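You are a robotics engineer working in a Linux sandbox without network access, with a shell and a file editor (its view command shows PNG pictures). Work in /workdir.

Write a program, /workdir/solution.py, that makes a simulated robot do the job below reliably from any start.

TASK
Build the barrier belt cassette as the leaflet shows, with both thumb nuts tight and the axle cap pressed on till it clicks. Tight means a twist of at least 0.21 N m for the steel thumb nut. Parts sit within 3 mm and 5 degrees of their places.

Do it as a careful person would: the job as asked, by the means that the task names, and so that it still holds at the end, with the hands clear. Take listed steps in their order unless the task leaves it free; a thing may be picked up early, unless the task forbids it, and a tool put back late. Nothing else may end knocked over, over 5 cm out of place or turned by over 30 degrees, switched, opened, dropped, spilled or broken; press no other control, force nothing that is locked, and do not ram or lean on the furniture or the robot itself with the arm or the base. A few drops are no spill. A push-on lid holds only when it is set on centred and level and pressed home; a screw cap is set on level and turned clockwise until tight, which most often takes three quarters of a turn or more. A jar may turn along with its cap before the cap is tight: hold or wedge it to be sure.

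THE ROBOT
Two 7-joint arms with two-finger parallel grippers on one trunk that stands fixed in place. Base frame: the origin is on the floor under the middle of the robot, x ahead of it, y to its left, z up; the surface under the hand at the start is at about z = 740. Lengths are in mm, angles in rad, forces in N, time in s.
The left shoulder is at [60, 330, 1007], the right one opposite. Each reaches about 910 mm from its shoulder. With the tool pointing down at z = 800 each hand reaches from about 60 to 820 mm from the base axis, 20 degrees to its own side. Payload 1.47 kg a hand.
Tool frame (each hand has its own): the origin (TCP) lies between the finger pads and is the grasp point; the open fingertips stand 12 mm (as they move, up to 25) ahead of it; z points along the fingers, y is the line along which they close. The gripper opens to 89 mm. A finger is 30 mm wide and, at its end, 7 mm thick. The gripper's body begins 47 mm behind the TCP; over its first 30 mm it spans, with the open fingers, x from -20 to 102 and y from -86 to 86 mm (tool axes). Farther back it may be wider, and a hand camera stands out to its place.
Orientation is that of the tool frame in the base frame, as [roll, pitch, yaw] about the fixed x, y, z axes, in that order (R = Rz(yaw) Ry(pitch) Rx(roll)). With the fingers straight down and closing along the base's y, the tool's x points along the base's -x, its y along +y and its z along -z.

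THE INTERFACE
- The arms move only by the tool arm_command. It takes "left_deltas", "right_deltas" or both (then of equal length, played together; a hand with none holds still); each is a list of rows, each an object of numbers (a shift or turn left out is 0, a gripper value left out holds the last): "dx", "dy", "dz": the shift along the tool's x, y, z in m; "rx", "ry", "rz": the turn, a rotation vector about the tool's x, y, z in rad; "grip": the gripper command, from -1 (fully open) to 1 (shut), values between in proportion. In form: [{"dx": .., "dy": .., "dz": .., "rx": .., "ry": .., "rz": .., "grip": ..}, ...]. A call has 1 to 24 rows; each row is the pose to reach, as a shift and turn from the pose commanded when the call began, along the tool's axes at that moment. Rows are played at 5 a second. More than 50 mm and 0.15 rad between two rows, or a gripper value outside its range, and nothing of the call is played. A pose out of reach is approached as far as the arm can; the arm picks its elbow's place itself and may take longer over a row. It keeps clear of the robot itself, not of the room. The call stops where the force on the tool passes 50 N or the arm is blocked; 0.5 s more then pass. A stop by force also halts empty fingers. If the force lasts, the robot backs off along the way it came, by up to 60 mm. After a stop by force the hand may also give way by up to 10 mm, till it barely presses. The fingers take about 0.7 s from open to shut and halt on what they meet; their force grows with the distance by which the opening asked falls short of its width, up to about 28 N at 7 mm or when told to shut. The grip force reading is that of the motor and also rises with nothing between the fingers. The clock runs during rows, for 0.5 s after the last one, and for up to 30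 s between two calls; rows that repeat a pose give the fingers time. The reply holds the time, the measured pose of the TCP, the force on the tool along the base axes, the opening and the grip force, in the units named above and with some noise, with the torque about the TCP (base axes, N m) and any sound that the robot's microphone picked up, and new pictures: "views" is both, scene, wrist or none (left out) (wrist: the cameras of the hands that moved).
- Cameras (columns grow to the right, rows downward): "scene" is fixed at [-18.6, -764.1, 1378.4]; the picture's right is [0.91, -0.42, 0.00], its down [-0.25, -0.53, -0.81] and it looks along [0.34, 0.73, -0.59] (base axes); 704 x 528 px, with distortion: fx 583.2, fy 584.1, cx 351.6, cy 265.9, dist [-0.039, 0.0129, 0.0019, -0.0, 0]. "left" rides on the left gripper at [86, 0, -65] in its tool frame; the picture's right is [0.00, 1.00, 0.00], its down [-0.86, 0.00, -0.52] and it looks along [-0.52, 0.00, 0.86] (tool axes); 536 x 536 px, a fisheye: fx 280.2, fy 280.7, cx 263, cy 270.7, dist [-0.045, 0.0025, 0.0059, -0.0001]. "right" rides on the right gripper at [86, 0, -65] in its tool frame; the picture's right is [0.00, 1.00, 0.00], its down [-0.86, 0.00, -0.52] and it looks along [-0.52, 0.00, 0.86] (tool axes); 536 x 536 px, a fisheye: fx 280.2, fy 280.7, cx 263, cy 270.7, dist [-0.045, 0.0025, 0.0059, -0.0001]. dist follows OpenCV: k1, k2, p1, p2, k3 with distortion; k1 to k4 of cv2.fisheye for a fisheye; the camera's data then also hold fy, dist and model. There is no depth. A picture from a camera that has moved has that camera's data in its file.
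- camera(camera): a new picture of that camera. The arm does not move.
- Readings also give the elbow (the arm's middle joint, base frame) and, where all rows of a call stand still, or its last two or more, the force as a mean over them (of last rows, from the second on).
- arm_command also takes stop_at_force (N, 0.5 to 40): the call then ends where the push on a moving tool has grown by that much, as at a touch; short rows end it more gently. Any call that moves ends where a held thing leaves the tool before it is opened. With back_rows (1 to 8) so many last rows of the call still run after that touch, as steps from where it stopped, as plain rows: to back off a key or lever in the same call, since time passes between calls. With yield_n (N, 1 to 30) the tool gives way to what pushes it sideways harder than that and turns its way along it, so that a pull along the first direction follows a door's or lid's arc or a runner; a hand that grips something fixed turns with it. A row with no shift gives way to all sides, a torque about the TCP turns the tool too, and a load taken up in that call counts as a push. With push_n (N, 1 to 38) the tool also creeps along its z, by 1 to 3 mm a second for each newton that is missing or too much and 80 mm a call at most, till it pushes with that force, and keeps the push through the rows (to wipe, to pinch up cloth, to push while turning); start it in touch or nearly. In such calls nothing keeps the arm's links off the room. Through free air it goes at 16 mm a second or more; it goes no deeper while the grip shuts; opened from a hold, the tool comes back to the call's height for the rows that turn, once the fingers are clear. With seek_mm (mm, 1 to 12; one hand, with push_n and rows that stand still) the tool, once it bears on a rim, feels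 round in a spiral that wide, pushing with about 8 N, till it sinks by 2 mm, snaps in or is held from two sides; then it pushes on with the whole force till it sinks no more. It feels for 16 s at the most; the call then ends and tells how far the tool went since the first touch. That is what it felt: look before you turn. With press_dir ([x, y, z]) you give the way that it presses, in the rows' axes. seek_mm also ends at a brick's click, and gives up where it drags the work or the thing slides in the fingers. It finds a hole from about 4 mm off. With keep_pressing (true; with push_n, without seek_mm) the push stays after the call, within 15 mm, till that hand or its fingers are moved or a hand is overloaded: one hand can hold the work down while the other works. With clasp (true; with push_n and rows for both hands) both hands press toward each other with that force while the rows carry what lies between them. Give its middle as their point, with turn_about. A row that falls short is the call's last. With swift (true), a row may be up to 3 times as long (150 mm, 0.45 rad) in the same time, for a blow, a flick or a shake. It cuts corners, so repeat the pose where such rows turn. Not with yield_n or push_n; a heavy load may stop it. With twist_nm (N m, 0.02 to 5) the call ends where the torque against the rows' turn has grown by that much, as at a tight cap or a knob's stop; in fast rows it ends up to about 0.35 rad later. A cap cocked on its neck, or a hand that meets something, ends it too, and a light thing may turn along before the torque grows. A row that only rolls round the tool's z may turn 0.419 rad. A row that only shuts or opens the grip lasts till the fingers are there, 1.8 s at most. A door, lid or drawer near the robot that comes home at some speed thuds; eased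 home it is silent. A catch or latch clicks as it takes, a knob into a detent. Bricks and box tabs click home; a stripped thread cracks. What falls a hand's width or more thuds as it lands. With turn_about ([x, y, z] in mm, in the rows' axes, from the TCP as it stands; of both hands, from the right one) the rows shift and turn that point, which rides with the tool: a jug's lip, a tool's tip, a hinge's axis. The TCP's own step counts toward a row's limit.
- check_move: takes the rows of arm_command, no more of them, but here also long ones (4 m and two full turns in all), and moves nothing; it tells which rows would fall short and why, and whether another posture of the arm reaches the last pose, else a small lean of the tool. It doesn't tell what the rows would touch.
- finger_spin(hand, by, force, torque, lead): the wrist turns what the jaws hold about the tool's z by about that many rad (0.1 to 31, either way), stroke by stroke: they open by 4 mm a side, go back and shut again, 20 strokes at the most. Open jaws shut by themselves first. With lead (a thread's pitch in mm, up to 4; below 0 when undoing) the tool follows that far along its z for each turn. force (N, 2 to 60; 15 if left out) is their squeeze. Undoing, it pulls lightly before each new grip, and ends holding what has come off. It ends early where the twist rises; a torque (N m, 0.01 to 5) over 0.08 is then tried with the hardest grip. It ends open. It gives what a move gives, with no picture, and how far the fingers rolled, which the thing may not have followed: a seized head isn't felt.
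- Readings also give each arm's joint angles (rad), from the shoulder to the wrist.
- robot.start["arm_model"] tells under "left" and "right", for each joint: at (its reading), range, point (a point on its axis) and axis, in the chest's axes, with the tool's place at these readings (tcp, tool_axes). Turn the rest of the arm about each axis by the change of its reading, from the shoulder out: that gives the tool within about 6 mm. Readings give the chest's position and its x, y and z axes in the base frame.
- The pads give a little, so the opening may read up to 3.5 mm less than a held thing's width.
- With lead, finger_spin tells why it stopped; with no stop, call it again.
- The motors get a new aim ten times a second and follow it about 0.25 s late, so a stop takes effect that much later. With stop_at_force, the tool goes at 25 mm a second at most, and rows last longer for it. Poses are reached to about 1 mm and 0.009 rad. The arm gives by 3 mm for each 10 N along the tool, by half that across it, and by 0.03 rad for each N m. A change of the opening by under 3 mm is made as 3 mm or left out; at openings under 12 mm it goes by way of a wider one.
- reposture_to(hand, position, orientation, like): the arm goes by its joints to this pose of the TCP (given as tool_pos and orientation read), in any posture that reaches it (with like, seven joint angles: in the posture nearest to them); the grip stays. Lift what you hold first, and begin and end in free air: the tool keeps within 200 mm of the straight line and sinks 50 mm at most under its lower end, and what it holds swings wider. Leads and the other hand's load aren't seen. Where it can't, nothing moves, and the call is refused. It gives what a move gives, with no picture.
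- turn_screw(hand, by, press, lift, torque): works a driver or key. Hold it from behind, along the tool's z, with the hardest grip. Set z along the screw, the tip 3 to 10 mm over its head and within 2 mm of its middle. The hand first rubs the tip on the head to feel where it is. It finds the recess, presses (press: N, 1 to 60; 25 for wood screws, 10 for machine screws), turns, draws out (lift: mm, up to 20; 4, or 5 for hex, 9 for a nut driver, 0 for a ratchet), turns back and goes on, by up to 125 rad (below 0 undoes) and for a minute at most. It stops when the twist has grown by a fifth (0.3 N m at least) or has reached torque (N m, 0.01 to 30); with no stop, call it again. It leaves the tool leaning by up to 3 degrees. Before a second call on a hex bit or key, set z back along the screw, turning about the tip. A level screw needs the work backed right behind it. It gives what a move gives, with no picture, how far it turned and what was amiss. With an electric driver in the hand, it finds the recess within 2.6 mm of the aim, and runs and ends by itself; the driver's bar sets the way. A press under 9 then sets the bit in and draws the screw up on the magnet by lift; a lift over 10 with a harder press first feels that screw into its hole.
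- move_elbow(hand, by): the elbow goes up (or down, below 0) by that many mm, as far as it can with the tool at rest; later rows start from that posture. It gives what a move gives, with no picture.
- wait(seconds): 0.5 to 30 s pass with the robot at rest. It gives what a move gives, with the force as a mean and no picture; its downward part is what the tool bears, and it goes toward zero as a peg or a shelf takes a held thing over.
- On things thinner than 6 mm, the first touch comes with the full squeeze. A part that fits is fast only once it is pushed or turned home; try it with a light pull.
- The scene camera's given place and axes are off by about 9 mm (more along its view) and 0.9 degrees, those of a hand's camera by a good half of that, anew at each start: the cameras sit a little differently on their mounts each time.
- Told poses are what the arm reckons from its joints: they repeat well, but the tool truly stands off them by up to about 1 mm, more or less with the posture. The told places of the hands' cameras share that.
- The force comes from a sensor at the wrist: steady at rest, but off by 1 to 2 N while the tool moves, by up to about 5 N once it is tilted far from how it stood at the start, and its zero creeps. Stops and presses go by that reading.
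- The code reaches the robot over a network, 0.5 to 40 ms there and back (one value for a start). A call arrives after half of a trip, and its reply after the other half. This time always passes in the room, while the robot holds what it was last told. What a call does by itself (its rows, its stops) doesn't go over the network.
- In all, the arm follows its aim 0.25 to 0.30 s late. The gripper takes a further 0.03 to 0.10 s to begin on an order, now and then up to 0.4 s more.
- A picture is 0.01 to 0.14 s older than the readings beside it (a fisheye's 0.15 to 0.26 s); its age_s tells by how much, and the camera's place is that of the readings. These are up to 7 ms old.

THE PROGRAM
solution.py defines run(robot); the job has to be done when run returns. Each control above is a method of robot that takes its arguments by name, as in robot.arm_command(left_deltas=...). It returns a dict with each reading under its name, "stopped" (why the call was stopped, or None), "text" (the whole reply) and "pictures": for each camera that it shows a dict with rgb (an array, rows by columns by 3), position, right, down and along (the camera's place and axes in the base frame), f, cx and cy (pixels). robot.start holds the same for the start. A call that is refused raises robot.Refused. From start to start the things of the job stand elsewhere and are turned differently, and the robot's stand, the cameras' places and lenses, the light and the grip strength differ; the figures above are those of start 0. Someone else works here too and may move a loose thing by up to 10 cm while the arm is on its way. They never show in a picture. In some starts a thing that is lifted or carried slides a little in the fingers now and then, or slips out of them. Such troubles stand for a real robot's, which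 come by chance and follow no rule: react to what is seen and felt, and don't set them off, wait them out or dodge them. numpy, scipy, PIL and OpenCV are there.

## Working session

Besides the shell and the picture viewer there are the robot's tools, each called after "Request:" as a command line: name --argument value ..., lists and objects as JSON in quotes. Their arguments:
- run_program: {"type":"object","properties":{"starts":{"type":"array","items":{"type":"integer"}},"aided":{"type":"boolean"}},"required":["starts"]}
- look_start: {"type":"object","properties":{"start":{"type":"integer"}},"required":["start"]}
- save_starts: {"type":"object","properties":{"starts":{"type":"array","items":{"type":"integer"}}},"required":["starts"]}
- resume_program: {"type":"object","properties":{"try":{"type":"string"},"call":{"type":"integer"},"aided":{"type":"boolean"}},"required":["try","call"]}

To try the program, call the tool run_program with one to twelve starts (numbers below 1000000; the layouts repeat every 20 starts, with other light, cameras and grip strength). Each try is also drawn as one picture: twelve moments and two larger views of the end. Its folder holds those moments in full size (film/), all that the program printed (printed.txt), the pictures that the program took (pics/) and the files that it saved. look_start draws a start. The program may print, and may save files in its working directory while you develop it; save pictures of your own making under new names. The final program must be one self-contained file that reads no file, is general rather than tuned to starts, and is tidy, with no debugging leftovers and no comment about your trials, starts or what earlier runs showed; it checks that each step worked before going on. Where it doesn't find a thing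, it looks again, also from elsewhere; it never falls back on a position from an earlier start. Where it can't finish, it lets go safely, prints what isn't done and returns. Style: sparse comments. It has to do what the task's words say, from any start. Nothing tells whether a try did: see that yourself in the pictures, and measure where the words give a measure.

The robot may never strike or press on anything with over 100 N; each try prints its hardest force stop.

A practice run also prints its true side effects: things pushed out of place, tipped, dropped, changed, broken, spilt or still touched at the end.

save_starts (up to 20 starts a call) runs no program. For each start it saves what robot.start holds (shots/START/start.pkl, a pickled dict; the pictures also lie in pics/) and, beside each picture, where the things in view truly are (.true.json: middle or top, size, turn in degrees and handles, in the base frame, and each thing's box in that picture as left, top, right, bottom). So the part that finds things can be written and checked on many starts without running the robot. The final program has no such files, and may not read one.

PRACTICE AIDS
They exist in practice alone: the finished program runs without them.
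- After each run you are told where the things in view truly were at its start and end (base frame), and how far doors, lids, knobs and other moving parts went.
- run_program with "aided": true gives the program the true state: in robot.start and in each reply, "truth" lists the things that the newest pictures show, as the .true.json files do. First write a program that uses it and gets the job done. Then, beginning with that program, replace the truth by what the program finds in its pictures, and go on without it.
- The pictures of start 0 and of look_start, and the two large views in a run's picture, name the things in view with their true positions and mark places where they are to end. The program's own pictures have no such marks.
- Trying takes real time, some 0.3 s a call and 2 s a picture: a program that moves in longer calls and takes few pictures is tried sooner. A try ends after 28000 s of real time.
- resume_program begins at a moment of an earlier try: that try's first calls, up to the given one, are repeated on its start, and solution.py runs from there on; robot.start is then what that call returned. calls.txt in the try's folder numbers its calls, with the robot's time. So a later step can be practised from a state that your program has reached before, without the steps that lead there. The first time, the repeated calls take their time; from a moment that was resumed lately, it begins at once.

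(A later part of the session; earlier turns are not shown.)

```bash
cd /workdir; python3 final.py; for s in 313 316 318 319; do echo == $s; grep -nE "TROUBLE|trouble|found|rescue|set down|back off|Error|Stuck|Failed|pushed|slid" runs/051_start$s/log.txt | cut -c1-260; done
```

```text
2033 lines; over 120: 0 max 120 False
== 313
20:[90]   TROUBLE it is no longer there (388.3 -207.6 52.5 @-96.9) 32.90 [-0.4  0.1 -0.1]
25:[110]   found pad [ 387.86 -203.27    6.75] up [ 0. -0.  1.] 1.01 [ 0.93  0.99  1.    1.    4.    1.   -0.01  1.  ]
27:[110]   rescue right 87.47 (389.0 -201.9 30.0 @-128.7) tilt 15.00 width 19.62 rest [-0. -0.  1.] push None room 6.51
30:[120]   set down (480.0 -240.0 0.0 @51.3) (481.0 -238.8 30.1 @-128.7)
35:[145]   found pad [ 480.99 -239.48    6.75] up [-0.  0.  1.] 1.05 [ 0.98  0.98  1.    1.    4.    1.   -0.02  1.  ]
69:[215]   slid [ 0.62 -0.12 -1.35 -0.06 -0.12  0.  ] [0.93]
148:[369]   slid [-0.32 -0.67 -0.83 -0.12 -0.01 -0.  ] [0.71]
199:[469]   trouble it does not go in (436.9 -138.9 120.4 @-153.0) 3.90 [-0.77  0.16 -1.5 ]
202:[474]   slid [ 0.72  0.45 12.6  -0.3  -0.02 -0.13] [0.81]
230:[529]   slid [ 4.93  0.11  1.88  0.11  0.54 -0.23] [0.8]
265:[595]   TROUBLE it did not get to the cassette (392.0 42.6 139.0 @34.2) 0.00 [-0.1  0.  -0.4]
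267:[629]   found nut [303.97 115.77   8.3 ] up [-0.  0. -1.] 0.93 [ 0.86  0.89  1.    1.    4.    1.   -1.46  0.99]
268:[629]   rescue left 55.57 (290.9 109.8 27.4 @-155.4) tilt 60.00 width 29.02 rest [ 0.8 -0.6  0. ] push None room 21.99
271:[640]   set down (540.8 228.3 14.5 @84.6) (541.8 239.3 29.0 @-95.4)
273:[665]   found nut [532.76 218.72  14.23] up [-0.09 -1.    0.  ] 0.78 [ 0.72  0.71  1.    1.    4.    1.   -0.45  1.  ]
274:[665]   rescue left 89.12 (531.2 200.7 30.8 @85.1) tilt -30.00 width 29.00 rest [ 0. -0.  1.] push None room 49.64
277:[676]   set down (500.0 360.0 0.0 @-94.9) (498.6 343.9 26.7 @-94.9)
279:[702]   found nut [500.36 358.21   8.3 ] up [0. 0. 1.] 0.95 [ 0.88  0.87  1.    1.    4.    1.   -1.7   1.  ]
== 316
22:[94]   TROUBLE it did not come up (260.3 -421.1 64.9 @87.1) 0.00 [-0.1  0.1  0.3]
27:[128]   found pad [ 258.   -425.95    6.75] up [-0. -0.  1.] 1.06 [0.99 0.95 1.   1.   4.   1.   0.44 1.  ]
48:[174]   slid [ 0.56 -0.07 -0.95  0.   -0.08  0.  ] [0.82]
62:[200]   slid [ 1.76 -0.15 -1.26 -0.05 -0.33 -0.  ] [0.86]
115:[306]   slid [ 0.26 -0.32 -1.02 -0.   -0.05  0.  ] [0.65]
129:[333]   slid [-0.2   1.38 14.05 -0.16 -0.16 -0.  ] [0.85]
143:[356]   TROUBLE it did not get to the cassette (382.4 -3.5 191.8 @120.4) 0.00 [ 0.6 -0.5 -0.6]
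148:[375]   found pillar [404.14  18.4   46.75] up [0. 0. 1.] 1 0
169:[414]   slid [-0.41  1.35  0.58  0.11  0.01 -0.  ] [0.71]
183:[440]   slid [-0.32 -0.1  10.52 -0.1  -0.    0.  ] [0.42]
186:[443]   trouble the way down is blocked (439.5 -89.1 237.2 @32.3) 14.80 [-0.13 -0.55 -0.4 ]
189:[447]   slid [-0.1  -0.17  0.   -0.12  0.06  0.  ] [0.44]
260:[587]   TROUBLE it is no longer there (446.2 116.1 210.5 @44.9) 37.20 [ 0.5 -0.6  0.2]
262:[621]   found nut [386.57 -42.41   8.3 ] up [-0.  0.  1.] 0.90 [ 0.87  0.86  1.    1.    3.    1.   -0.6   0.98]
283:[648]   rescue right 94.74 (387.3 -34.1 31.2 @-94.9) tilt -30.00 width 29.02 rest [0. 0. 1.] push None room 5.42
285:[656]   TROUBLE the fingers met something (387.6 -33.6 40.6 @-94.8) 37.20 [0.9 0.4 1.2]
287:[676]   found nut [386.29 -41.84   8.3 ] up [-0.  0.  1.] 0.83 [0.79 0.9  1.   1.   3.   1.   0.52 0.99]
289:[676]   rescue left 85.90 (387.1 -36.6 31.4 @81.5) tilt 30.00 width 29.02 rest [0. 0. 1.] push None room 4.98
291:[684]   TROUBLE the fingers met something (386.7 -37.0 40.7 @81.6) 37.60 [-1.2  0.8  2.6]
293:[704]   found nut [386.61 -42.33   8.3 ] up [-0.  0.  1.] 0.89 [ 0.86  0.87  1.    1.    3.    1.   -0.72  0.99]
295:[704]   rescue left 76.87 (387.9 -38.0 28.3 @-107.0) tilt -15.00 width 29.02 rest [-0. -0.  1.] push None room 6.26
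297:[712]   TROUBLE the fingers met something (388.4 -38.2 39.4 @-107.1) 36.70 [-0.9  0.1  1.6]
299:[732]   found nut [386.65 -42.37   8.3 ] up [0. 0. 1.] 0.90 [ 0.86  0.87  1.    1.    3.    1.   -0.5   0.98]
301:[732]   rescue left 55.41 (393.7 -30.3 27.7 @59.6) tilt 60.00 width 29.02 rest [0. 0. 1.] push None room 6.76
303:[740]   TROUBLE the fingers met something (393.5 -31.0 39.3 @59.3) 37.20 [-1.8 -1.5  3.3]
305:[760]   found nut [386.65 -42.3    8.3 ] up [-0.  0.  1.] 0.90 [ 0.86  0.83  1.    1.    3.    1.   -0.51  0.99]
307:[760]   rescue right 45.94 (393.9 -32.7 35.2 @-127.1) tilt -15.00 width 29.00 rest [-0. -0.  1.] push None room 7.46
309:[769]   TROUBLE the fingers met something (394.1 -31.3 39.4 @-127.2) 37.20 [1.4 0.4 1.8]
311:[789]   found nut [386.46 -41.96   8.3 ] up [-0.  0.  1.] 0.84 [0.8  0.87 1.   1.   3.   1.   0.21 0.99]
313:[789]   rescue left 37.67 (383.9 -28.3 31.4 @-79.5) tilt -15.00 width 29.02 rest [0. 0. 1.] push None room 7.71
315:[797]   TROUBLE the fingers met something (384.2 -27.7 39.4 @-79.5) 36.70 [-1.4  0.2  1.3]
317:[817]   found nut [386.48 -42.34   8.3 ] up [0. 0. 1.] 0.89 [ 0.86  0.82  1.    1.    3.    1.   -0.34  0.98]
319:[817]   rescue right 23.41 (387.0 -36.4 32.5 @84.6) tilt 30.00 width 29.02 rest [ 0. -0.  1.] push None room 5.10
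321:[826]   TROUBLE the fingers met something (387.1 -35.9 40.4 @84.3) 37.20 [1.3 0.4 1.3]
323:[846]   found nut [386.17 -41.85   8.3 ] up [-0.  0.  1.] 0.85 [0.81 0.88 1.   1.   3.   1.   0.76 0.99]
325:[846]   rescue right 22.56 (381.8 -28.7 31.4 @-71.7) tilt -15.00 width 29.02 rest [0. 0. 1.] push None room 4.84
327:[853]   TROUBLE the fingers met something (382.1 -28.3 39.3 @-71.5) 37.60 [1.4 0.3 1.9]
329:[873]   found nut [386.29 -42.01   8.3 ] up [-0.  0.  1.] 0.84 [0.81 0.88 1.   1.   3.   1.   0.24 0.99]
331:[873]   rescue right 12.80 (418.6 -43.7 30.0 @-130.9) tilt -35.00 width 0 rest [0. 0. 1.] push [-33.26  28.81   0.  ] room 5.95
333:[880]   TROUBLE the fingers met something (419.0 -43.1 40.3 @-130.9) 0.00 [1.4 0.5 0.7]
335:[900]   found nut [386.22 -42.02   8.3 ] up [-0.  0.  1.] 0.85 [0.81 0.89 1.   1.   3.   1.   0.28 0.99]
337:[900]   rescue right 3.33 (352.9 -27.5 30.0 @111.9) tilt 35.00 width 0 rest [0. 0. 1.] push [31.54 12.7   0.  ] room 8.41
339:[908]   pushed [14.37  6.41 -0.18] [1.7 0.4 0.7]
341:[928]   found nut [397.43 -42.27   8.3 ] up [-0.  0.  1.] 0.88 [0.85 0.89 1.   1.   3.   1.   0.37 0.97]
343:[928]   rescue left 57.96 (419.0 -31.6 31.2 @-153.6) tilt -30.00 width 29.00 rest [0. 0. 1.] push None room 7.08
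345:[936]   TROUBLE the fingers met something (419.0 -31.6 40.8 @-153.7) 36.70 [-1.1 -1.6  1.6]
347:[956]   found nut [397.92 -42.82   8.3 ] up [0. 0. 1.] 0.89 [ 0.85  0.89  1.    1.    3.    1.   -0.89  0.99]
349:[956]   rescue left 40.58 (419.8 -32.7 31.2 @24.8) tilt 30.00 width 29.00 rest [ 0. -0.  1.] push None room 4.72
351:[964]   TROUBLE the fingers met something (419.9 -33.4 40.4 @24.7) 36.70 [-0.6 -1.6  1.6]
357:    raise Stuck(f'the {kind} does not go into its place')
358:<run_path>.Stuck: the nut does not go into its place
== 318
36:[127]   slid [-0.26  0.22  0.1   0.    0.02 -0.  ] [0.68]
76:[205]   slid [ 0.41  1.09 -0.53 -0.08  0.1  -0.  ] [0.69]
90:[232]   slid [-0.94  0.11  0.72  0.02  0.21 -0.  ] [0.73]
104:[258]   slid [-0.34  0.08  0.21  0.   -0.01 -0.  ] [0.65]
144:[337]   slid [-0.81 -0.25 -0.4   0.03 -0.2   0.  ] [0.62]
== 319
36:[128]   slid [ 0.19  0.02 -0.98  0.01 -0.02  0.  ] [0.68]
89:[230]   slid [-0.88  0.    1.15  0.02  0.13  0.  ] [0.82]
142:[334]   slid [-0.25  0.18 -0.04  0.05  0.04 -0.  ] [0.71]
194:[436]   TROUBLE it is no longer there (367.9 -284.8 143.3 @-179.5) 13.90 [-0.9  0.2 -0.4]
196:[455]   found panel [ 367.48 -283.88   58.  ] up [0. 0. 1.] 1 0
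265:[570]   rescue right 95.30 (588.3 -84.2 29.8 @-135.0) tilt 15.00 width 21.19 rest [0. 0. 1.] push None room 5.84
268:[582]   set down (480.0 -460.0 0.0 @-135.0) (484.4 -455.6 29.7 @-135.0)
270:[607]   found cap [ 479.81 -460.47    8.5 ] up [-0.  0.  1.] 0.87 [0.8  0.97 1.   1.   4.   1.   0.39 1.  ]
```

```bash
cd /workdir && sed -n '1,16p;136,150p;225,264p' runs/051_start316/log.txt | cut -c1-420; cat t70.py; cat t56.py
```

```text
[27] calibrated right [-3.17  2.31  6.03  0.4   0.62 -0.34] (379.9 -124.9 0.0 @-103.2) 0.74
[51] calibrated left [-1.86  4.35  3.2  -0.41 -0.15 -0.53] (380.4 -125.3 0.0 @-102.9) 0.77
[51]   room 50.00
[51] 0 pad [25.  0.] right (399.6 -516.6 0.0 @25.5) 69.90
[57]   follow (399.9 -516.7 0.0 @24.9) 1.00 1.00
[60]   follow (400.2 -516.6 0.0 @24.6) 0.97 1.00
[62]   gripped 23.10 [-0.2  0.   0.5]
[63]   bring 400,-516,70 408,-510,70 416,-504,70 424,-497,63 432,-490,60 439,-482,40 446,-474,40 452,-466,40 458,-457,40 463,-448,40 468,-438,40 472,-428,40 475,-418,40 478,-407,40 480,-396,40 481,-385,40 481,-374,40 481,-362,40 479,-350,40 477,-338,40 475,-326,46 471,-314,54 467,-301,62 462,-289,75 456,-277,75 450,-265,108 447,-259,116 444,-253,116 440,-247,116 436,-241,124 433,-236,124 429,-230,124 425,-224,132 421
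[67]   held [-0.27 -0.49  0.01  0.01 -0.04  0.13] [0.9]
[67]   base (379.7 -124.8 0.1 @-103.2) 0.85 (379.8 -124.8 0.2 @-103.2)
[67]   bring 404,-198,165 391,-174,165 375,-152,165
[75]   seat [ 0.12  0.24  0.62  0.09  0.02 -0.  ] [0.78]
[78]   tap 0 0 3.60 11.46 0.02 F [-0.35 -0.63  0.16]
[83]   base (380.0 -125.1 1.1 @-103.2) 0.84 (380.0 -125.1 1.2 @-103.2)
[83]   seated (-0.4 -0.1 -1.1 @0.1) 0.78 1.00
[83]   room 29.08
[344]   room 31.68
[344] 9 pillar [-49. -49.] left (323.4 215.9 12.0 @45.0) 606.50
[349]   follow (322.9 215.8 12.0 @45.0) 0.79 1.00
[352]   follow (322.9 215.9 12.0 @45.0) 0.81 1.00
[354]   gripped 15.10 [ 0.6 -0.6 -0.3]
[355]   bring 323,216,52 346,213,52 368,211,52 389,208,40 409,205,40 426,200,40 442,195,40 454,188,40 466,181,40 472,172,40 478,162,40 479,137,40 468,106,40 457,88,40 446,71,40 431,50,40 415,30,40 396,10,40 376,-10,133 357,-34,166 338,-58,166
[356]     > arm_command stopped in row 21 (left hand): the held thing left the tool
[356]   TROUBLE it did not get to the cassette (382.4 -3.5 191.8 @120.4) 0.00 [ 0.6 -0.5 -0.6]
[375]   base (380.6 -125.8 -0.7 @-102.9) 0.74 (380.5 -125.6 -0.6 @-102.9)
[375]   seated (-0.8 0.4 1.4 @-0.0) 0.31 0.79
[375]   seated (0.3 0.4 -1.9 @0.0) 0.16 0.06
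[375]   seated (-0.1 0.3 -2.7 @0.0) 0.22 0.00
[375]   found pillar [404.14  18.4   46.75] up [0. 0. 1.] 1 0
[375]   room 44.42
[375] 9 pillar [-49. -49.] left (404.1 18.4 0.0 @30.0) 652.80
[515]   bring 362,-202,164 365,-200,164 377,-190,155 400,-167,155 416,-152,164 431,-137,164
[521]   enter 0 0 True 16.78 [ 0.26  0.25 -0.7 ] [-0.03  0.03 -0.02]
[523]   lowered 13.88 10.00 [ 0.09  0.39 -1.  ]
[528]   base (380.1 -125.0 -1.0 @-103.1) 0.76 (380.1 -124.9 -1.0 @-103.3)
[528]   seated (0.2 0.8 1.8 @0.0) 0.82 1.00
[528]   room 50.00
[528] 14 panel [52.3  0. ] right (359.6 -303.4 12.0 @172.3) 905.70
[532]   follow (359.7 -303.1 12.0 @171.8) 0.67 1.00
[535]   follow (359.1 -303.0 12.0 @172.1) 0.73 1.00
[537]   gripped 4.10 [0.3 0.1 1. ]
[538]   bring 359,-303,46 352,-273,46 345,-244,46 337,-216,143 329,-190,143 322,-167,143 316,-147,143 311,-131,143 306,-118,164 302,-107,164
[541]   held [ 1.14 -0.16 -1.31 -0.08  0.22 -0.05] [0.9]
[541]   base (380.3 -125.1 0.1 @-103.1) 0.68 (380.0 -125.2 -0.0 @-103.2)
[541]   bring 303,-107,165 279,-108,165 278,-119,125 296,-131,144 312,-143,144 341,-159,165 368,-176,165
[547]   enter 0 0 False 23.75 [ 0.31  0.03 -0.5 ] [-0.04  0.05 -0.03]
[549]   enter 0.64 0.64 True 16.74 [ 0.2  -0.46 -0.4 ] [-0.01 -0.02 -0.03]
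[551]   lowered 13.35 10.00 [ 0.2  -0.46 -1.3 ]
[556]   base (380.3 -124.9 -0.0 @-103.1) 0.70 (380.1 -124.9 -0.2 @-103.2)
[556]   seated (0.1 -0.6 1.6 @-0.1) 0.82 1.00
[556]   room 50.00
[556] 15 lid [0. 0.] left (319.4 356.7 0.0 @71.8) 950.20
[561]   follow (319.9 356.4 0.1 @71.8) 1.00 1.00
[564]   follow (319.7 356.4 0.2 @71.8) 0.93 1.00
[566]   gripped 32.00 [ 0.4 -0.3  0.1]
[567]   bring 320,356,40 354,356,40 385,353,40 413,348,40 439,341,40 461,332,40 481,321,40 497,307,40 510,291,40 520,272,40 527,250,40 531,226,40 523,204,40 509,184,80 506,152,80 505,133,80 504,115,40 502,95,40 499,75,40 496,55,40 493,34,144 490,12,144 486,-9,144 483,-31,144 479,-53,144 475,-75,165 471,-98,165
[571]   held [-1.07 -0.33 -0.15 -0.15 -0.31  0.06] [0.85]
[571]   base (380.5 -125.9 0.1 @-103.0) 0.66 (380.3 -125.4 -0.1 @-102.9)
[571]   bring 472,-97,165 449,-104,165 426,-111,156 403,-118,165 380,-125,165
[576]   enter 0 0 True 129.72 [-0.08 -0.44  1.  ] [0.07 0.04 0.  ]
[578]   lowered 105.52 103.50 [ 0.04  0.22 -0.8 ]
[582]   base (380.1 -125.0 0.4 @-102.9) 0.86 (380.1 -125.0 0.4 @-102.9)
[582]   seated (0.9 0.4 0.2 @0.2) 0.83 1.00
[582]   room 36.86
[582] 16 nut [ 49. -49.] left (446.1 116.1 0.0 @45.0) 994.60
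[587]   follow (445.2 115.7 -0.0 @45.0) 0.08 0.00
[587]   TROUBLE it is no longer there (446.2 116.1 210.5 @44.9) 37.20 [ 0.5 -0.6  0.2]
[621]   base (380.7 -126.5 0.2 @-102.8) 0.77 (380.2 -125.6 0.2 @-103.0)
[621]   found nut [386.57 -42.41   8.3 ] up [-0.  0.  1.] 0.90 [ 0.87  0.86  1.    1.    3.    1.   -0.6   0.98]
[621]   room 22.63
[621] 16 nut [ 49. -49.] right (237.7 -113.6 0.0 @120.0) 1050.70
# t70.py run:pic,pic ... : whole pictures in a sheet
import sys,glob,cv2,numpy as np
ims=[]
for a in sys.argv[2:]:
    r,ns=a.split(':')
    for n in ns.split(','):
        f=glob.glob(f'runs/*_start{r}/pics/{int(n):03d}_*.png')[-1];c=cv2.resize(cv2.imread(f)[40:480,48:488],(380,380),interpolation=cv2.INTER_AREA);cv2.putText(c,f'{r}:{n}',(5,20),0,.6,(0,0,255),2);ims.append(c)
while len(ims)%4: ims.append(ims[0]*0)
cv2.imwrite(f'v/{sys.argv[1]}.png',np.vstack([np.hstack(ims[i:i+4]) for i in range(0,len(ims),4)]))
import sys,json,glob,os,numpy as np
d=sys.argv[1];calls=[l.split() for l in open(d+'/calls.txt')];cam=[c for c in calls if c[3]=='camera']
fs=[f for f in sorted(glob.glob(d+'/pics/*.json'),key=lambda f:int(os.path.basename(f).split('_')[0])) if not os.path.basename(f).startswith('000')]
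out=[]
for c,f in zip(cam,fs):
    p=json.load(open(f))
    if float(sys.argv[2])<=float(c[1])<=float(sys.argv[3]): out.append('%s/%ss %s%s(%.0f %.0f %.0f)'%(c[0],c[1].split('.')[0],os.path.basename(f).split('_')[0],os.path.basename(f).split('_')[1][0],*np.subtract(p['position'],(0,0,740))))
print('  '.join(out))
```

View /workdir/runs/051_start316/film.png

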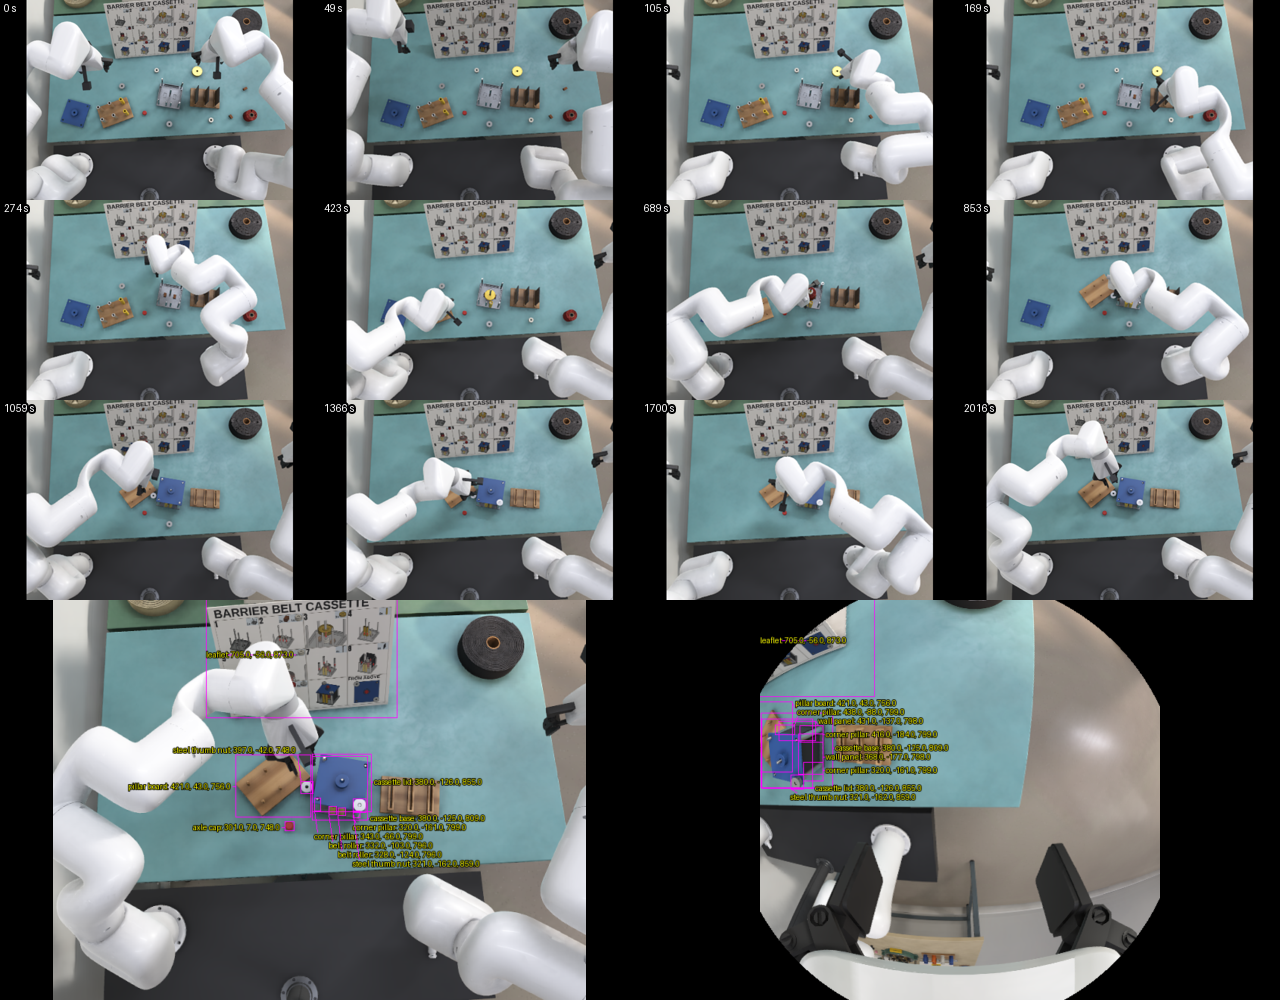

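```bash
cd /workdir && sed -n '150,224p' runs/051_start316/log.txt | cut -c1-520; grep -nE "^(4[3-9][0-9]) " runs/051_start316/trace.txt | cut -c1-130
```

```text
[375] 9 pillar [-49. -49.] left (404.1 18.4 0.0 @30.0) 652.80
[379]   follow (403.5 17.6 -0.0 @30.0) 0.77 1.00
[382]   follow (403.5 17.7 0.0 @30.0) 0.77 1.00
[384]   gripped 15.60 [0.6 0.1 0.3]
[385]   bring 404,18,40 401,17,40 399,17,40 396,16,40 393,15,40 388,14,40 383,11,40 378,7,40 373,3,40 368,-3,40 363,-10,40 358,-18,67 353,-27,131 348,-37,131 343,-47,164 338,-58,164
[388]   held [ 0.58  0.24 -0.15 -0.26 -0.03 -0.  ] [0.85]
[388]   base (380.7 -125.5 -1.1 @-102.9) 0.79 (380.7 -125.2 -1.1 @-103.0)
[388]   bring 338,-58,164 344,-66,164
[393]   enter 0 0 True 107.01 [ 0.67  0.07 -0.1 ] [0.1  0.05 0.  ]
[395]   lowered 13.01 10.00 [ 0.55 -0.13 -0.1 ]
[399]   base (380.6 -125.7 -1.0 @-102.9) 0.73 (380.6 -125.4 -0.3 @-102.9)
[399]   seated (-0.3 0.2 -0.1 @0.0) 0.65 1.00
[399]   room 16.80
[399] 10 pillar [ 49. -49.] left (283.3 144.8 12.0 @30.0) 697.10
[404]   follow (282.8 145.0 12.0 @30.0) 0.79 1.00
[407]   follow (282.8 145.3 12.0 @30.0) 0.83 1.00
[409]   gripped 15.10 [ 0.8 -0.7  0.4]
[410]   bring 283,146,54 285,122,54 287,99,52 289,76,52 291,53,52 293,31,40 294,11,40 296,-9,60 297,-28,60 298,-46,67 299,-62,120 300,-77,120 302,-91,120 302,-97,120 302,-104,120 303,-109,120 303,-115,120 304,-119,120 304,-124,120 303,-126,120 302,-127,144 302,-131,144 303,-135,144 303,-138,144 304,-142,144 305,-145,144 305,-147,144 306,-150,144 306,-152,144 307,-154,144 308,-156,144 308,-158,144 309,-160,144 309,-161,144 310,-163,144 311,-164,144 311,-166,144 312,-167,165 313,-168,165
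[414]   held [-0.19  1.34  0.35  0.1  -0.07 -0.  ] [0.71]
[414]   slid [-0.41  1.35  0.58  0.11  0.01 -0.  ] [0.71]
[414]   base (380.5 -125.5 -0.6 @-102.9) 0.76 (380.5 -125.3 -0.6 @-103.1)
[414]   bring 313,-169,164 322,-162,164
[419]   enter 0 0 True 118.93 [-0.1   0.53  0.4 ] [0.08 0.03 0.  ]
[421]   lowered 12.43 10.00 [ 0.26 -1.01 -4.3 ]
[425]   base (380.9 -125.3 -0.0 @-102.9) 0.71 (380.8 -125.2 0.2 @-102.9)
[425]   seated (-0.4 -0.4 -0.2 @0.0) 0.66 1.00
[425]   room 45.19
[425] 11 pillar [-49.  49.] left (266.3 197.3 12.0 @75.0) 744.80
[430]   follow (266.0 197.2 12.0 @75.0) 0.85 1.00
[433]   follow (266.2 197.3 12.0 @75.0) 0.92 1.00
[435]   gripped 15.10 [ 0.2 -0.3  0.6]
[436]   bring 266,197,52 288,204,52 310,213,52 331,220,52 351,227,52 371,232,52 390,237,40 423,241,40 450,237,40 471,225,40 485,203,40 492,173,40 491,154,40 491,135,40 488,111,40 486,88,40 481,61,40 476,34,40 469,6,40 463,-23,144 456,-53,165 448,-83,165
[440]   held [ 0.38 -0.33  0.17 -0.08  0.04  0.  ] [0.26]
[440]   slid [-0.32 -0.1  10.52 -0.1  -0.    0.  ] [0.42]
[440]   base (380.2 -125.6 -0.6 @-102.9) 0.75 (380.2 -125.5 -0.6 @-103.0)
[440]   bring 449,-83,164 439,-89,164
[443]   trouble the way down is blocked (439.5 -89.1 237.2 @32.3) 14.80 [-0.13 -0.55 -0.4 ]
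[444]   bring 439,-89,164 448,-83,164
[447]   held [-0.11 -0.16 -0.03 -0.12  0.05  0.  ] [0.42]
[447]   slid [-0.1  -0.17  0.   -0.12  0.06  0.  ] [0.44]
[447]   base (380.5 -125.7 -1.0 @-102.9) 0.78 (380.5 -125.6 -1.0 @-103.0)
[447]   bring 448,-83,164 439,-89,164
[452]   enter 0 0 False 138.10 [ 0.07 -0.67 -0.1 ] [0.07 0.04 0.01]
[454]   enter 0.64 0.64 False 138.01 [-0.13 -0.55 -0.39] [0.09 0.08 0.  ]
[456]   enter -0.64 0.64 False 138.11 [ 0.13 -0.38 -0.9 ] [0.05 0.02 0.  ]
[458]   enter -0.64 -0.64 False 137.80 [-0.05 -0.5  -0.2 ] [0.11 0.06 0.01]
[460]   enter 0.64 -0.64 False 137.81 [-0.21 -0.25 -0.6 ] [0.05 0.09 0.01]
[462]   enter 1.27 1.27 False 137.70 [-0.3  -0.66 -0.6 ] [0.07 0.06 0.  ]
[464]   enter -1.27 1.27 False 137.51 [-0.11 -0.77 -0.4 ] [0.07 0.06 0.01]
[466]   enter -1.27 -1.27 False 137.40 [-0.45 -0.04 -1.  ] [0.03 0.04 0.  ]
[468]   enter 1.27 -1.27 True 119.10 [-0.2  -0.24  0.2 ] [0.03 0.06 0.  ]
[469]   lowered 23.60 10.00 [ 0.1  -0.17 -0.5 ]
[473]   base (380.5 -125.6 -0.3 @-103.0) 0.71 (380.5 -125.3 -0.0 @-103.0)
[473]   seated (-0.3 -0.4 -0.2 @-0.0) 0.61 1.00
[473]   room 25.48
[473] 12 panel [-52.3   0. ] right (366.7 -254.3 12.0 @171.8) 815.40
[479]   follow (366.5 -253.2 12.0 @173.8) 0.60 1.00
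[482]   follow (366.4 -253.5 12.1 @172.2) 0.74 1.00
[484]   gripped 4.10 [0.8 0.  1.3]
[485]   bring 367,-253,46 354,-240,46 340,-226,46 328,-213,73 315,-200,144 296,-176,144 283,-156,144 279,-139,144 282,-125,144 291,-115,165 303,-107,165
[488]   held [ 0.58 -0.21 -1.43 -0.12  0.17 -0.05] [0.88]
[488]   base (380.2 -124.8 -0.2 @-103.2) 0.74 (380.3 -124.9 -0.2 @-103.3)
[488]   bring 304,-107,165 301,-74,165 298,-42,132 308,-10,132 325,-17,62 342,-25,132 368,-49,165 392,-74,165
[494]   enter 0 0 True 17.17 [ 0.69 -0.98 -0.81] [0.01 0.09 0.01]
[496]   lowered 13.68 10.00 [ 0.4  -0.92 -1.6 ]
[501]   base (380.0 -125.0 -0.5 @-103.2) 0.75 (380.1 -125.1 -0.4 @-103.3)
[501]   seated (-0.0 0.9 1.2 @-0.2) 0.65 1.00
[501]   room 25.74
[501] 13 panel [ 0.  52.3] right (353.8 -353.6 12.0 @171.8) 861.40
[505]   follow (353.1 -353.0 12.0 @171.7) 0.81 1.00
[508]   follow (352.6 -352.4 12.0 @171.8) 0.76 1.00
[510]   gripped 4.10 [0.9 0.2 1.1]
[511]   bring 352,-352,46 356,-345,124 359,-336,124 361,-327,124 363,-316,124 365,-303,124 365,-290,124 366,-282,124 366,-274,124 366,-266,124 365,-258,124 365,-249,132 364,-240,132 364,-231,132 363,-222,46 362,-213,165 361,-204,165
[515]   held [ 1.29  0.01 -1.14 -0.03  0.12  0.02] [0.81]
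[515]   base (380.2 -125.0 -0.6 @-103.2) 0.74 (380.3 -125.0 -0.6 @-103.3)
430:430 left camera t752.6 [266.7 197.3 210. ] gap 25.2 F [ 0.3 -0.6  0.1] T [0.11 0.05 0.01] [ 0.16 -0.87  0.35  2.74  0.28  1.25
431:431 left arm_command t756.1 [265.2 197.5 144.5] gap 25.2 F [ 0.3 -0.6  0. ] T [0.1  0.05 0.  ] [ 0.19 -0.79  0.4   2.9   0.33 
432:432 left arm_command t756.8 [265.4 197.7 144.6] gap 25.2 F [ 0.4 -0.6  0.1] T [0.1  0.07 0.  ] [ 0.19 -0.79  0.4   2.9   0.33 
433:433 left camera t756.8 [265.4 197.7 144.6] gap 25.2 F [ 0.4 -0.6  0.1] T [0.1  0.07 0.  ] [ 0.19 -0.79  0.4   2.9   0.33  1.02
434:434 left arm_command t760.0 [266.4 197.8 101.2] gap 25.2 F [ 0.3 -0.6  0.4] T [0.09 0.05 0.  ] [ 0.18 -0.67  0.46  2.97  0.38 
435:435 left arm_command t761.1 [266.4 197.7 101.2] gap 15.1 F [ 0.2 -0.3  0.6] T [0.06 0.03 0.01] [ 0.18 -0.67  0.47  2.96  0.38 
436:436 left arm_command t762.7 [265.8 197.6 130.6] gap 14.8 F [ 0.4 -0.5 -0.3] T [0.08 0.06 0.  ] [ 0.18 -0.76  0.43  2.92  0.35 
437:437 left arm_command t768.1 [459.9 -38.1 244.4] gap 14.8 F [ 0.4 -0.5 -0.2] T [0.07 0.05 0.  ] [ 0.16  0.29  0.67  1.69 -0.19 
438:438 left arm_command t769.2 [449.1 -82.2 253.8] gap 14.8 F [ 0.2 -0.6 -0.4] T [0.09 0.03 0.  ] [ 0.25  0.38  0.69  1.56 -0.26 
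439:439 left arm_command t770.0 [449.1 -81.9 254. ] gap 14.8 F [ 0.1 -0.5 -0.4] T [0.08 0.02 0.  ] [ 0.25  0.38  0.69  1.56 -0.26 
440:440 left camera t770.0 [449.1 -81.9 254. ] gap 14.8 F [ 0.1 -0.5 -0.4] T [0.08 0.02 0.  ] [ 0.25  0.38  0.69  1.56 -0.26  1.28
441:441 left arm_command t771.3 [439.7 -87.9 263.5] gap 14.8 F [ 0.4 -0.4 -0.4] T [0.07 0.07 0.01] [ 0.27  0.38  0.7   1.53 -0.26 
442:442 left arm_command t772.3 [439.5 -88.8 248.7] gap 14.8 F [ 0.1 -0.4 -0.7] T [0.06 0.01 0.  ] [ 0.27  0.39  0.7   1.57 -0.27 
443:443 left arm_command t773.7 [439.5 -89.1 237.2] gap 14.8 F [ 0.4 -0.4  0.4] T [0.05 0.05 0.  ] [ 0.27  0.4   0.7   1.59 -0.27 
444:444 left arm_command t775.6 [439.4 -89.  264.2] gap 14.8 F [ 0.2 -0.4 -0.3] T [0.06 0.04 0.  ] [ 0.27  0.39  0.7   1.53 -0.26 
445:445 left arm_command t776.8 [448.  -83.1 264.3] gap 14.8 F [ 0.3 -0.4 -0.2] T [0.07 0.04 0.01] [ 0.26  0.38  0.7   1.53 -0.25 
446:446 left arm_command t777.5 [448.  -83.  264.2] gap 14.8 F [ 0.3 -0.4 -0.4] T [0.07 0.05 0.  ] [ 0.26  0.38  0.7   1.53 -0.25 
447:447 left camera t777.5 [448.  -83.  264.2] gap 14.8 F [ 0.3 -0.4 -0.4] T [0.07 0.05 0.  ] [ 0.26  0.38  0.7   1.53 -0.25  1.32
448:448 left arm_command t778.9 [439.1 -88.5 263.7] gap 14.8 F [ 0.2 -0.3  0. ] T [0.04 0.03 0.01] [ 0.27  0.38  0.7   1.54 -0.26 
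449:449 left arm_command t779.8 [438.2 -88.5 248.3] gap 14.8 F [ 0.1 -0.4 -0.2] T [0.07 0.02 0.01] [ 0.26  0.38  0.7   1.59 -0.26 
450:450 left arm_command t781.2 [439.2 -89.  237. ] gap 14.8 F [0.2 0.  2.9] T [0.09 0.08 0.01] [ 0.26  0.39  0.7   1.61 -0.27  1.
451:451 left arm_command t782.1 [439.1 -89.7 237.1] gap 14.8 F [-0.5 -0.4  4.3] T [0.01 0.12 0.01] [ 0.27  0.39  0.69  1.6  -0.27 
452:452 left arm_command t783.7 [439.6 -88.4 236.8] gap 14.8 F [ 0.3 -0.6  0.1] T [0.07 0.04 0.01] [ 0.27  0.39  0.69  1.6  -0.27 
453:453 left arm_command t784.7 [439.  -88.6 236.7] gap 14.8 F [ 0.8 -0.1  3.2] T [0.08 0.01 0.  ] [ 0.26  0.38  0.7   1.62 -0.26 
454:454 left arm_command t786.2 [438.7 -88.8 236.7] gap 14.8 F [ 0.4 -0.4  0.4] T [0.09 0.08 0.  ] [ 0.26  0.38  0.7   1.62 -0.26 
455:455 left arm_command t787.1 [439.2 -87.7 236.8] gap 14.8 F [-0.2 -1.1  3.2] T [0.   0.08 0.01] [ 0.26  0.39  0.69  1.6  -0.26 
456:456 left arm_command t788.7 [439.3 -87.4 236.8] gap 14.8 F [ 0.1 -0.4  0.9] T [0.05 0.02 0.  ] [ 0.27  0.39  0.69  1.6  -0.26 
457:457 left arm_command t789.6 [440.  -88.6 236.9] gap 14.8 F [-0.4  0.6  3.6] T [0.1  0.16 0.  ] [ 0.27  0.39  0.69  1.6  -0.27 
458:458 left arm_command t791.3 [440.7 -88.6 236.5] gap 14.8 F [ 0.3 -0.4  0.2] T [0.11 0.06 0.01] [ 0.27  0.39  0.69  1.59 -0.27 
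459:459 left arm_command t792.2 [438.9 -88.6 236.6] gap 14.8 F [1.1 0.7 3.2] T [ 0.12 -0.02  0.  ] [ 0.26  0.38  0.69  1.62 -0.27 
460:460 left arm_command t793.8 [438.5 -89.  236.5] gap 14.8 F [ 0.3 -0.1  0.6] T [0.05 0.09 0.01] [ 0.26  0.38  0.69  1.62 -0.27 
461:461 left arm_command t794.7 [437.9 -88.5 236.4] gap 14.8 F [ 0.6 -0.7  2.7] T [0.03 0.   0.  ] [ 0.27  0.39  0.69  1.61 -0.27 
462:462 left arm_command t796.3 [437.4 -88.2 236.4] gap 14.8 F [ 0.6 -0.4  0.6] T [0.07 0.06 0.  ] [ 0.27  0.38  0.69  1.61 -0.27 
463:463 left arm_command t797.2 [438.4 -87.6 236.2] gap 14.8 F [-0.6 -0.8  3. ] T [0.05 0.11 0.  ] [ 0.26  0.39  0.7   1.61 -0.26 
464:464 left arm_command t798.8 [439.2 -87.6 236.2] gap 14.8 F [ 0.5 -0.6  0.4] T [0.07 0.06 0.01] [ 0.26  0.39  0.69  1.6  -0.26 
465:465 left arm_command t799.7 [440.8 -87.7 236.2] gap 14.8 F [-0.3 -0.2  2.4] T [0.01 0.13 0.  ] [ 0.26  0.39  0.69  1.61 -0.27 
466:466 left arm_command t801.2 [441.1 -87.7 236.1] gap 14.8 F [0.4 0.2 1. ] T [0.03 0.04 0.  ] [ 0.26  0.39  0.69  1.61 -0.27  1.
467:467 left arm_command t802.1 [438.5 -90.8 234.7] gap 14.8 F [ 0.3 -0.4 -0.2] T [0.06 0.06 0.  ] [ 0.27  0.39  0.69  1.61 -0.27 
468:468 left arm_command t805.3 [438.8 -90.9 217.8] gap 14.8 F [ 0.3 -0.1 -0.2] T [0.03 0.06 0.  ] [ 0.27  0.4   0.69  1.64 -0.28 
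469:469 left arm_command t810.2 [436.8 -89.7 122.3] gap 14.8 F [ 0.  -0.2  0.5] T [0.11 0.09 0.01] [ 0.29  0.5   0.64  1.78 -0.37 
470:470 left arm_command t811.3 [436.8 -89.7 122.3] gap 21.2 F [ 0.6 -0.6  0. ] T [0.1  0.1  0.01] [ 0.29  0.5   0.64  1.78 -0.37 
471:471 left arm_command t814.7 [437.4 -89.7 183.5] gap 21.2 F [ 0.4 -0.3  0.1] T [0.06 0.07 0.  ] [ 0.27  0.43  0.67  1.71 -0.3  
472:472 left arm_command t815.4 [437.3 -89.7 183.2] gap 21.2 F [ 0.4 -0.2  0.1] T [0.05 0.07 0.  ] [ 0.27  0.43  0.67  1.71 -0.3  
473:473 left camera t815.4 [437.3 -89.7 183.2] gap 21.2 F [ 0.4 -0.2  0.1] T [0.05 0.07 0.  ] [ 0.27  0.43  0.67  1.71 -0.3   1.11
474:474 left arm_command t817.0 [436.8 -90.3 260.2] gap 21.2 F [ 0.4 -0.4  0.3] T [0.07 0.06 0.  ] [ 0.28  0.37  0.7   1.55 -0.25 
475:475 left reposture_to t819.2 [388.9 405.7 399.5] gap 21.2 F [ 0.3  0.  -0.1] T [0.02 0.06 0.01] [-0.24 -0.44  0.01  1.97  0.01
476:476 right reposture_to t821.0 [ 366.2 -253.7  209.8] gap 29.9 F [0.4 0.4 0.9] T [-0.06  0.06 -0.01] [ 0.23 -0.52  0.01  2.57  
477:477 right arm_command t822.1 [ 366.2 -253.8  209.8] gap 13.9 F [0.6 0.2 1.2] T [-0.03  0.09 -0.02] [ 0.23 -0.52  0.01  2.57  0
478:478 right arm_command t822.9 [ 366.2 -253.8  209.8] gap 13.9 F [0.6 0.1 1.1] T [-0.03  0.08 -0.01] [ 0.23 -0.52  0.01  2.57  0
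479:479 right camera t822.9 [ 366.2 -253.8  209.8] gap 13.9 F [0.6 0.1 1.1] T [-0.03  0.08 -0.01] [ 0.23 -0.52  0.01  2.57  0.    
480:480 right arm_command t826.4 [ 367.1 -253.9  142.5] gap 13.9 F [0.7 0.2 1. ] T [-0.04  0.09 -0.01] [ 0.24 -0.41  0.01  2.7   0
481:481 right arm_command t827.2 [ 367.  -253.9  142.5] gap 13.9 F [0.7 0.3 1. ] T [-0.05  0.1  -0.01] [ 0.24 -0.41  0.01  2.7   0
482:482 right camera t827.2 [ 367.  -253.9  142.5] gap 13.9 F [0.7 0.3 1. ] T [-0.05  0.1  -0.01] [ 0.24 -0.41  0.01  2.7   0.01  
483:483 right arm_command t830.0 [ 366.1 -253.6  107.4] gap 13.9 F [0.7 0.2 1.3] T [-0.03  0.1  -0.01] [ 0.23 -0.33  0.01  2.75  0
484:484 right arm_command t831.2 [ 366.2 -253.7  107.5] gap 4.1 F [0.8 0.  1.3] T [-0.04  0.1  -0.01] [ 0.23 -0.33  0.01  2.75  0.
485:485 right arm_command t832.5 [ 366.5 -253.7  137.7] gap 4.1 F [0.7 0.3 0.7] T [-0.05  0.09 -0.02] [ 0.23 -0.4   0.01  2.71  0.
486:486 right arm_command t835.9 [ 302.9 -106.5  260.5] gap 4.1 F [0.7 0.1 0.9] T [-0.02  0.1  -0.01] [ 0.37 -0.53  0.31  2.41  0.
487:487 right arm_command t836.7 [ 302.9 -106.6  260.6] gap 4.1 F [0.8 0.1 0.9] T [-0.01  0.11 -0.01] [ 0.37 -0.53  0.31  2.41  0.
488:488 right camera t836.7 [ 302.9 -106.6  260.6] gap 4.1 F [0.8 0.1 0.9] T [-0.01  0.11 -0.01] [ 0.37 -0.53  0.31  2.41  0.16  1
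489:489 right arm_command t840.0 [392.8 -74.  259.2] gap 4.1 F [0.6 0.2 0.9] T [-0.04  0.08 -0.02] [ 0.28 -0.19  0.35  2.14  0.07 
490:490 right arm_command t840.9 [391.9 -74.3 243.9] gap 4.1 F [0.6 0.3 0.9] T [-0.04  0.09 -0.01] [ 0.28 -0.19  0.35  2.18  0.07 
491:491 right arm_command t846.2 [391.9 -73.7 128. ] gap 4.1 F [0.8 0.1 1. ] T [-0.01  0.11 -0.02] [ 0.28 -0.02  0.37  2.37  0.02 
492:492 right arm_command t847.0 [391.8 -73.7 127.9] gap 4.1 F [0.9 0.2 1. ] T [-0.03  0.12 -0.02] [ 0.28 -0.02  0.37  2.37  0.02 
493:493 right arm_command t847.9 [391.8 -73.7 127.9] gap 4.1 F [0.7 0.1 1. ] T [-0.01  0.1  -0.02] [ 0.28 -0.02  0.37  2.37  0.02 
494:494 right arm_command t851.1 [392.2 -73.8 111.1] gap 4.1 F [0.9 0.8 0.8] T [0.01 0.09 0.01] [ 0.28  0.02  0.37  2.39 -0.    0.
495:495 right arm_command t852.0 [392.2 -73.8 111.2] gap 4.1 F [0.9 0.6 0.8] T [0.01 0.09 0.01] [ 0.28  0.02  0.37  2.39 -0.    0.
496:496 right arm_command t853.4 [391.8 -73.5 107.6] gap 4.1 F [0.6 0.8 1.6] T [0.   0.14 0.04] [ 0.28  0.02  0.37  2.4  -0.01  0.
497:497 right arm_command t854.8 [391.6 -74.4 107.5] gap 10.0 F [0.7 0.2 1.2] T [-0.03  0.09 -0.01] [ 0.28  0.02  0.37  2.4  -0.01
498:498 right arm_command t858.7 [392.1 -74.6 183. ] gap 10.0 F [0.8 0.  1.1] T [ 0.01  0.11 -0.02] [ 0.28 -0.13  0.36  2.3   0.06
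499:499 right arm_command t860.7 [ 302.7 -106.1  260.4] gap 10.0 F [0.9 0.2 1.3] T [-0.03  0.13 -0.02] [ 0.36 -0.53  0.32  2.41  0
```

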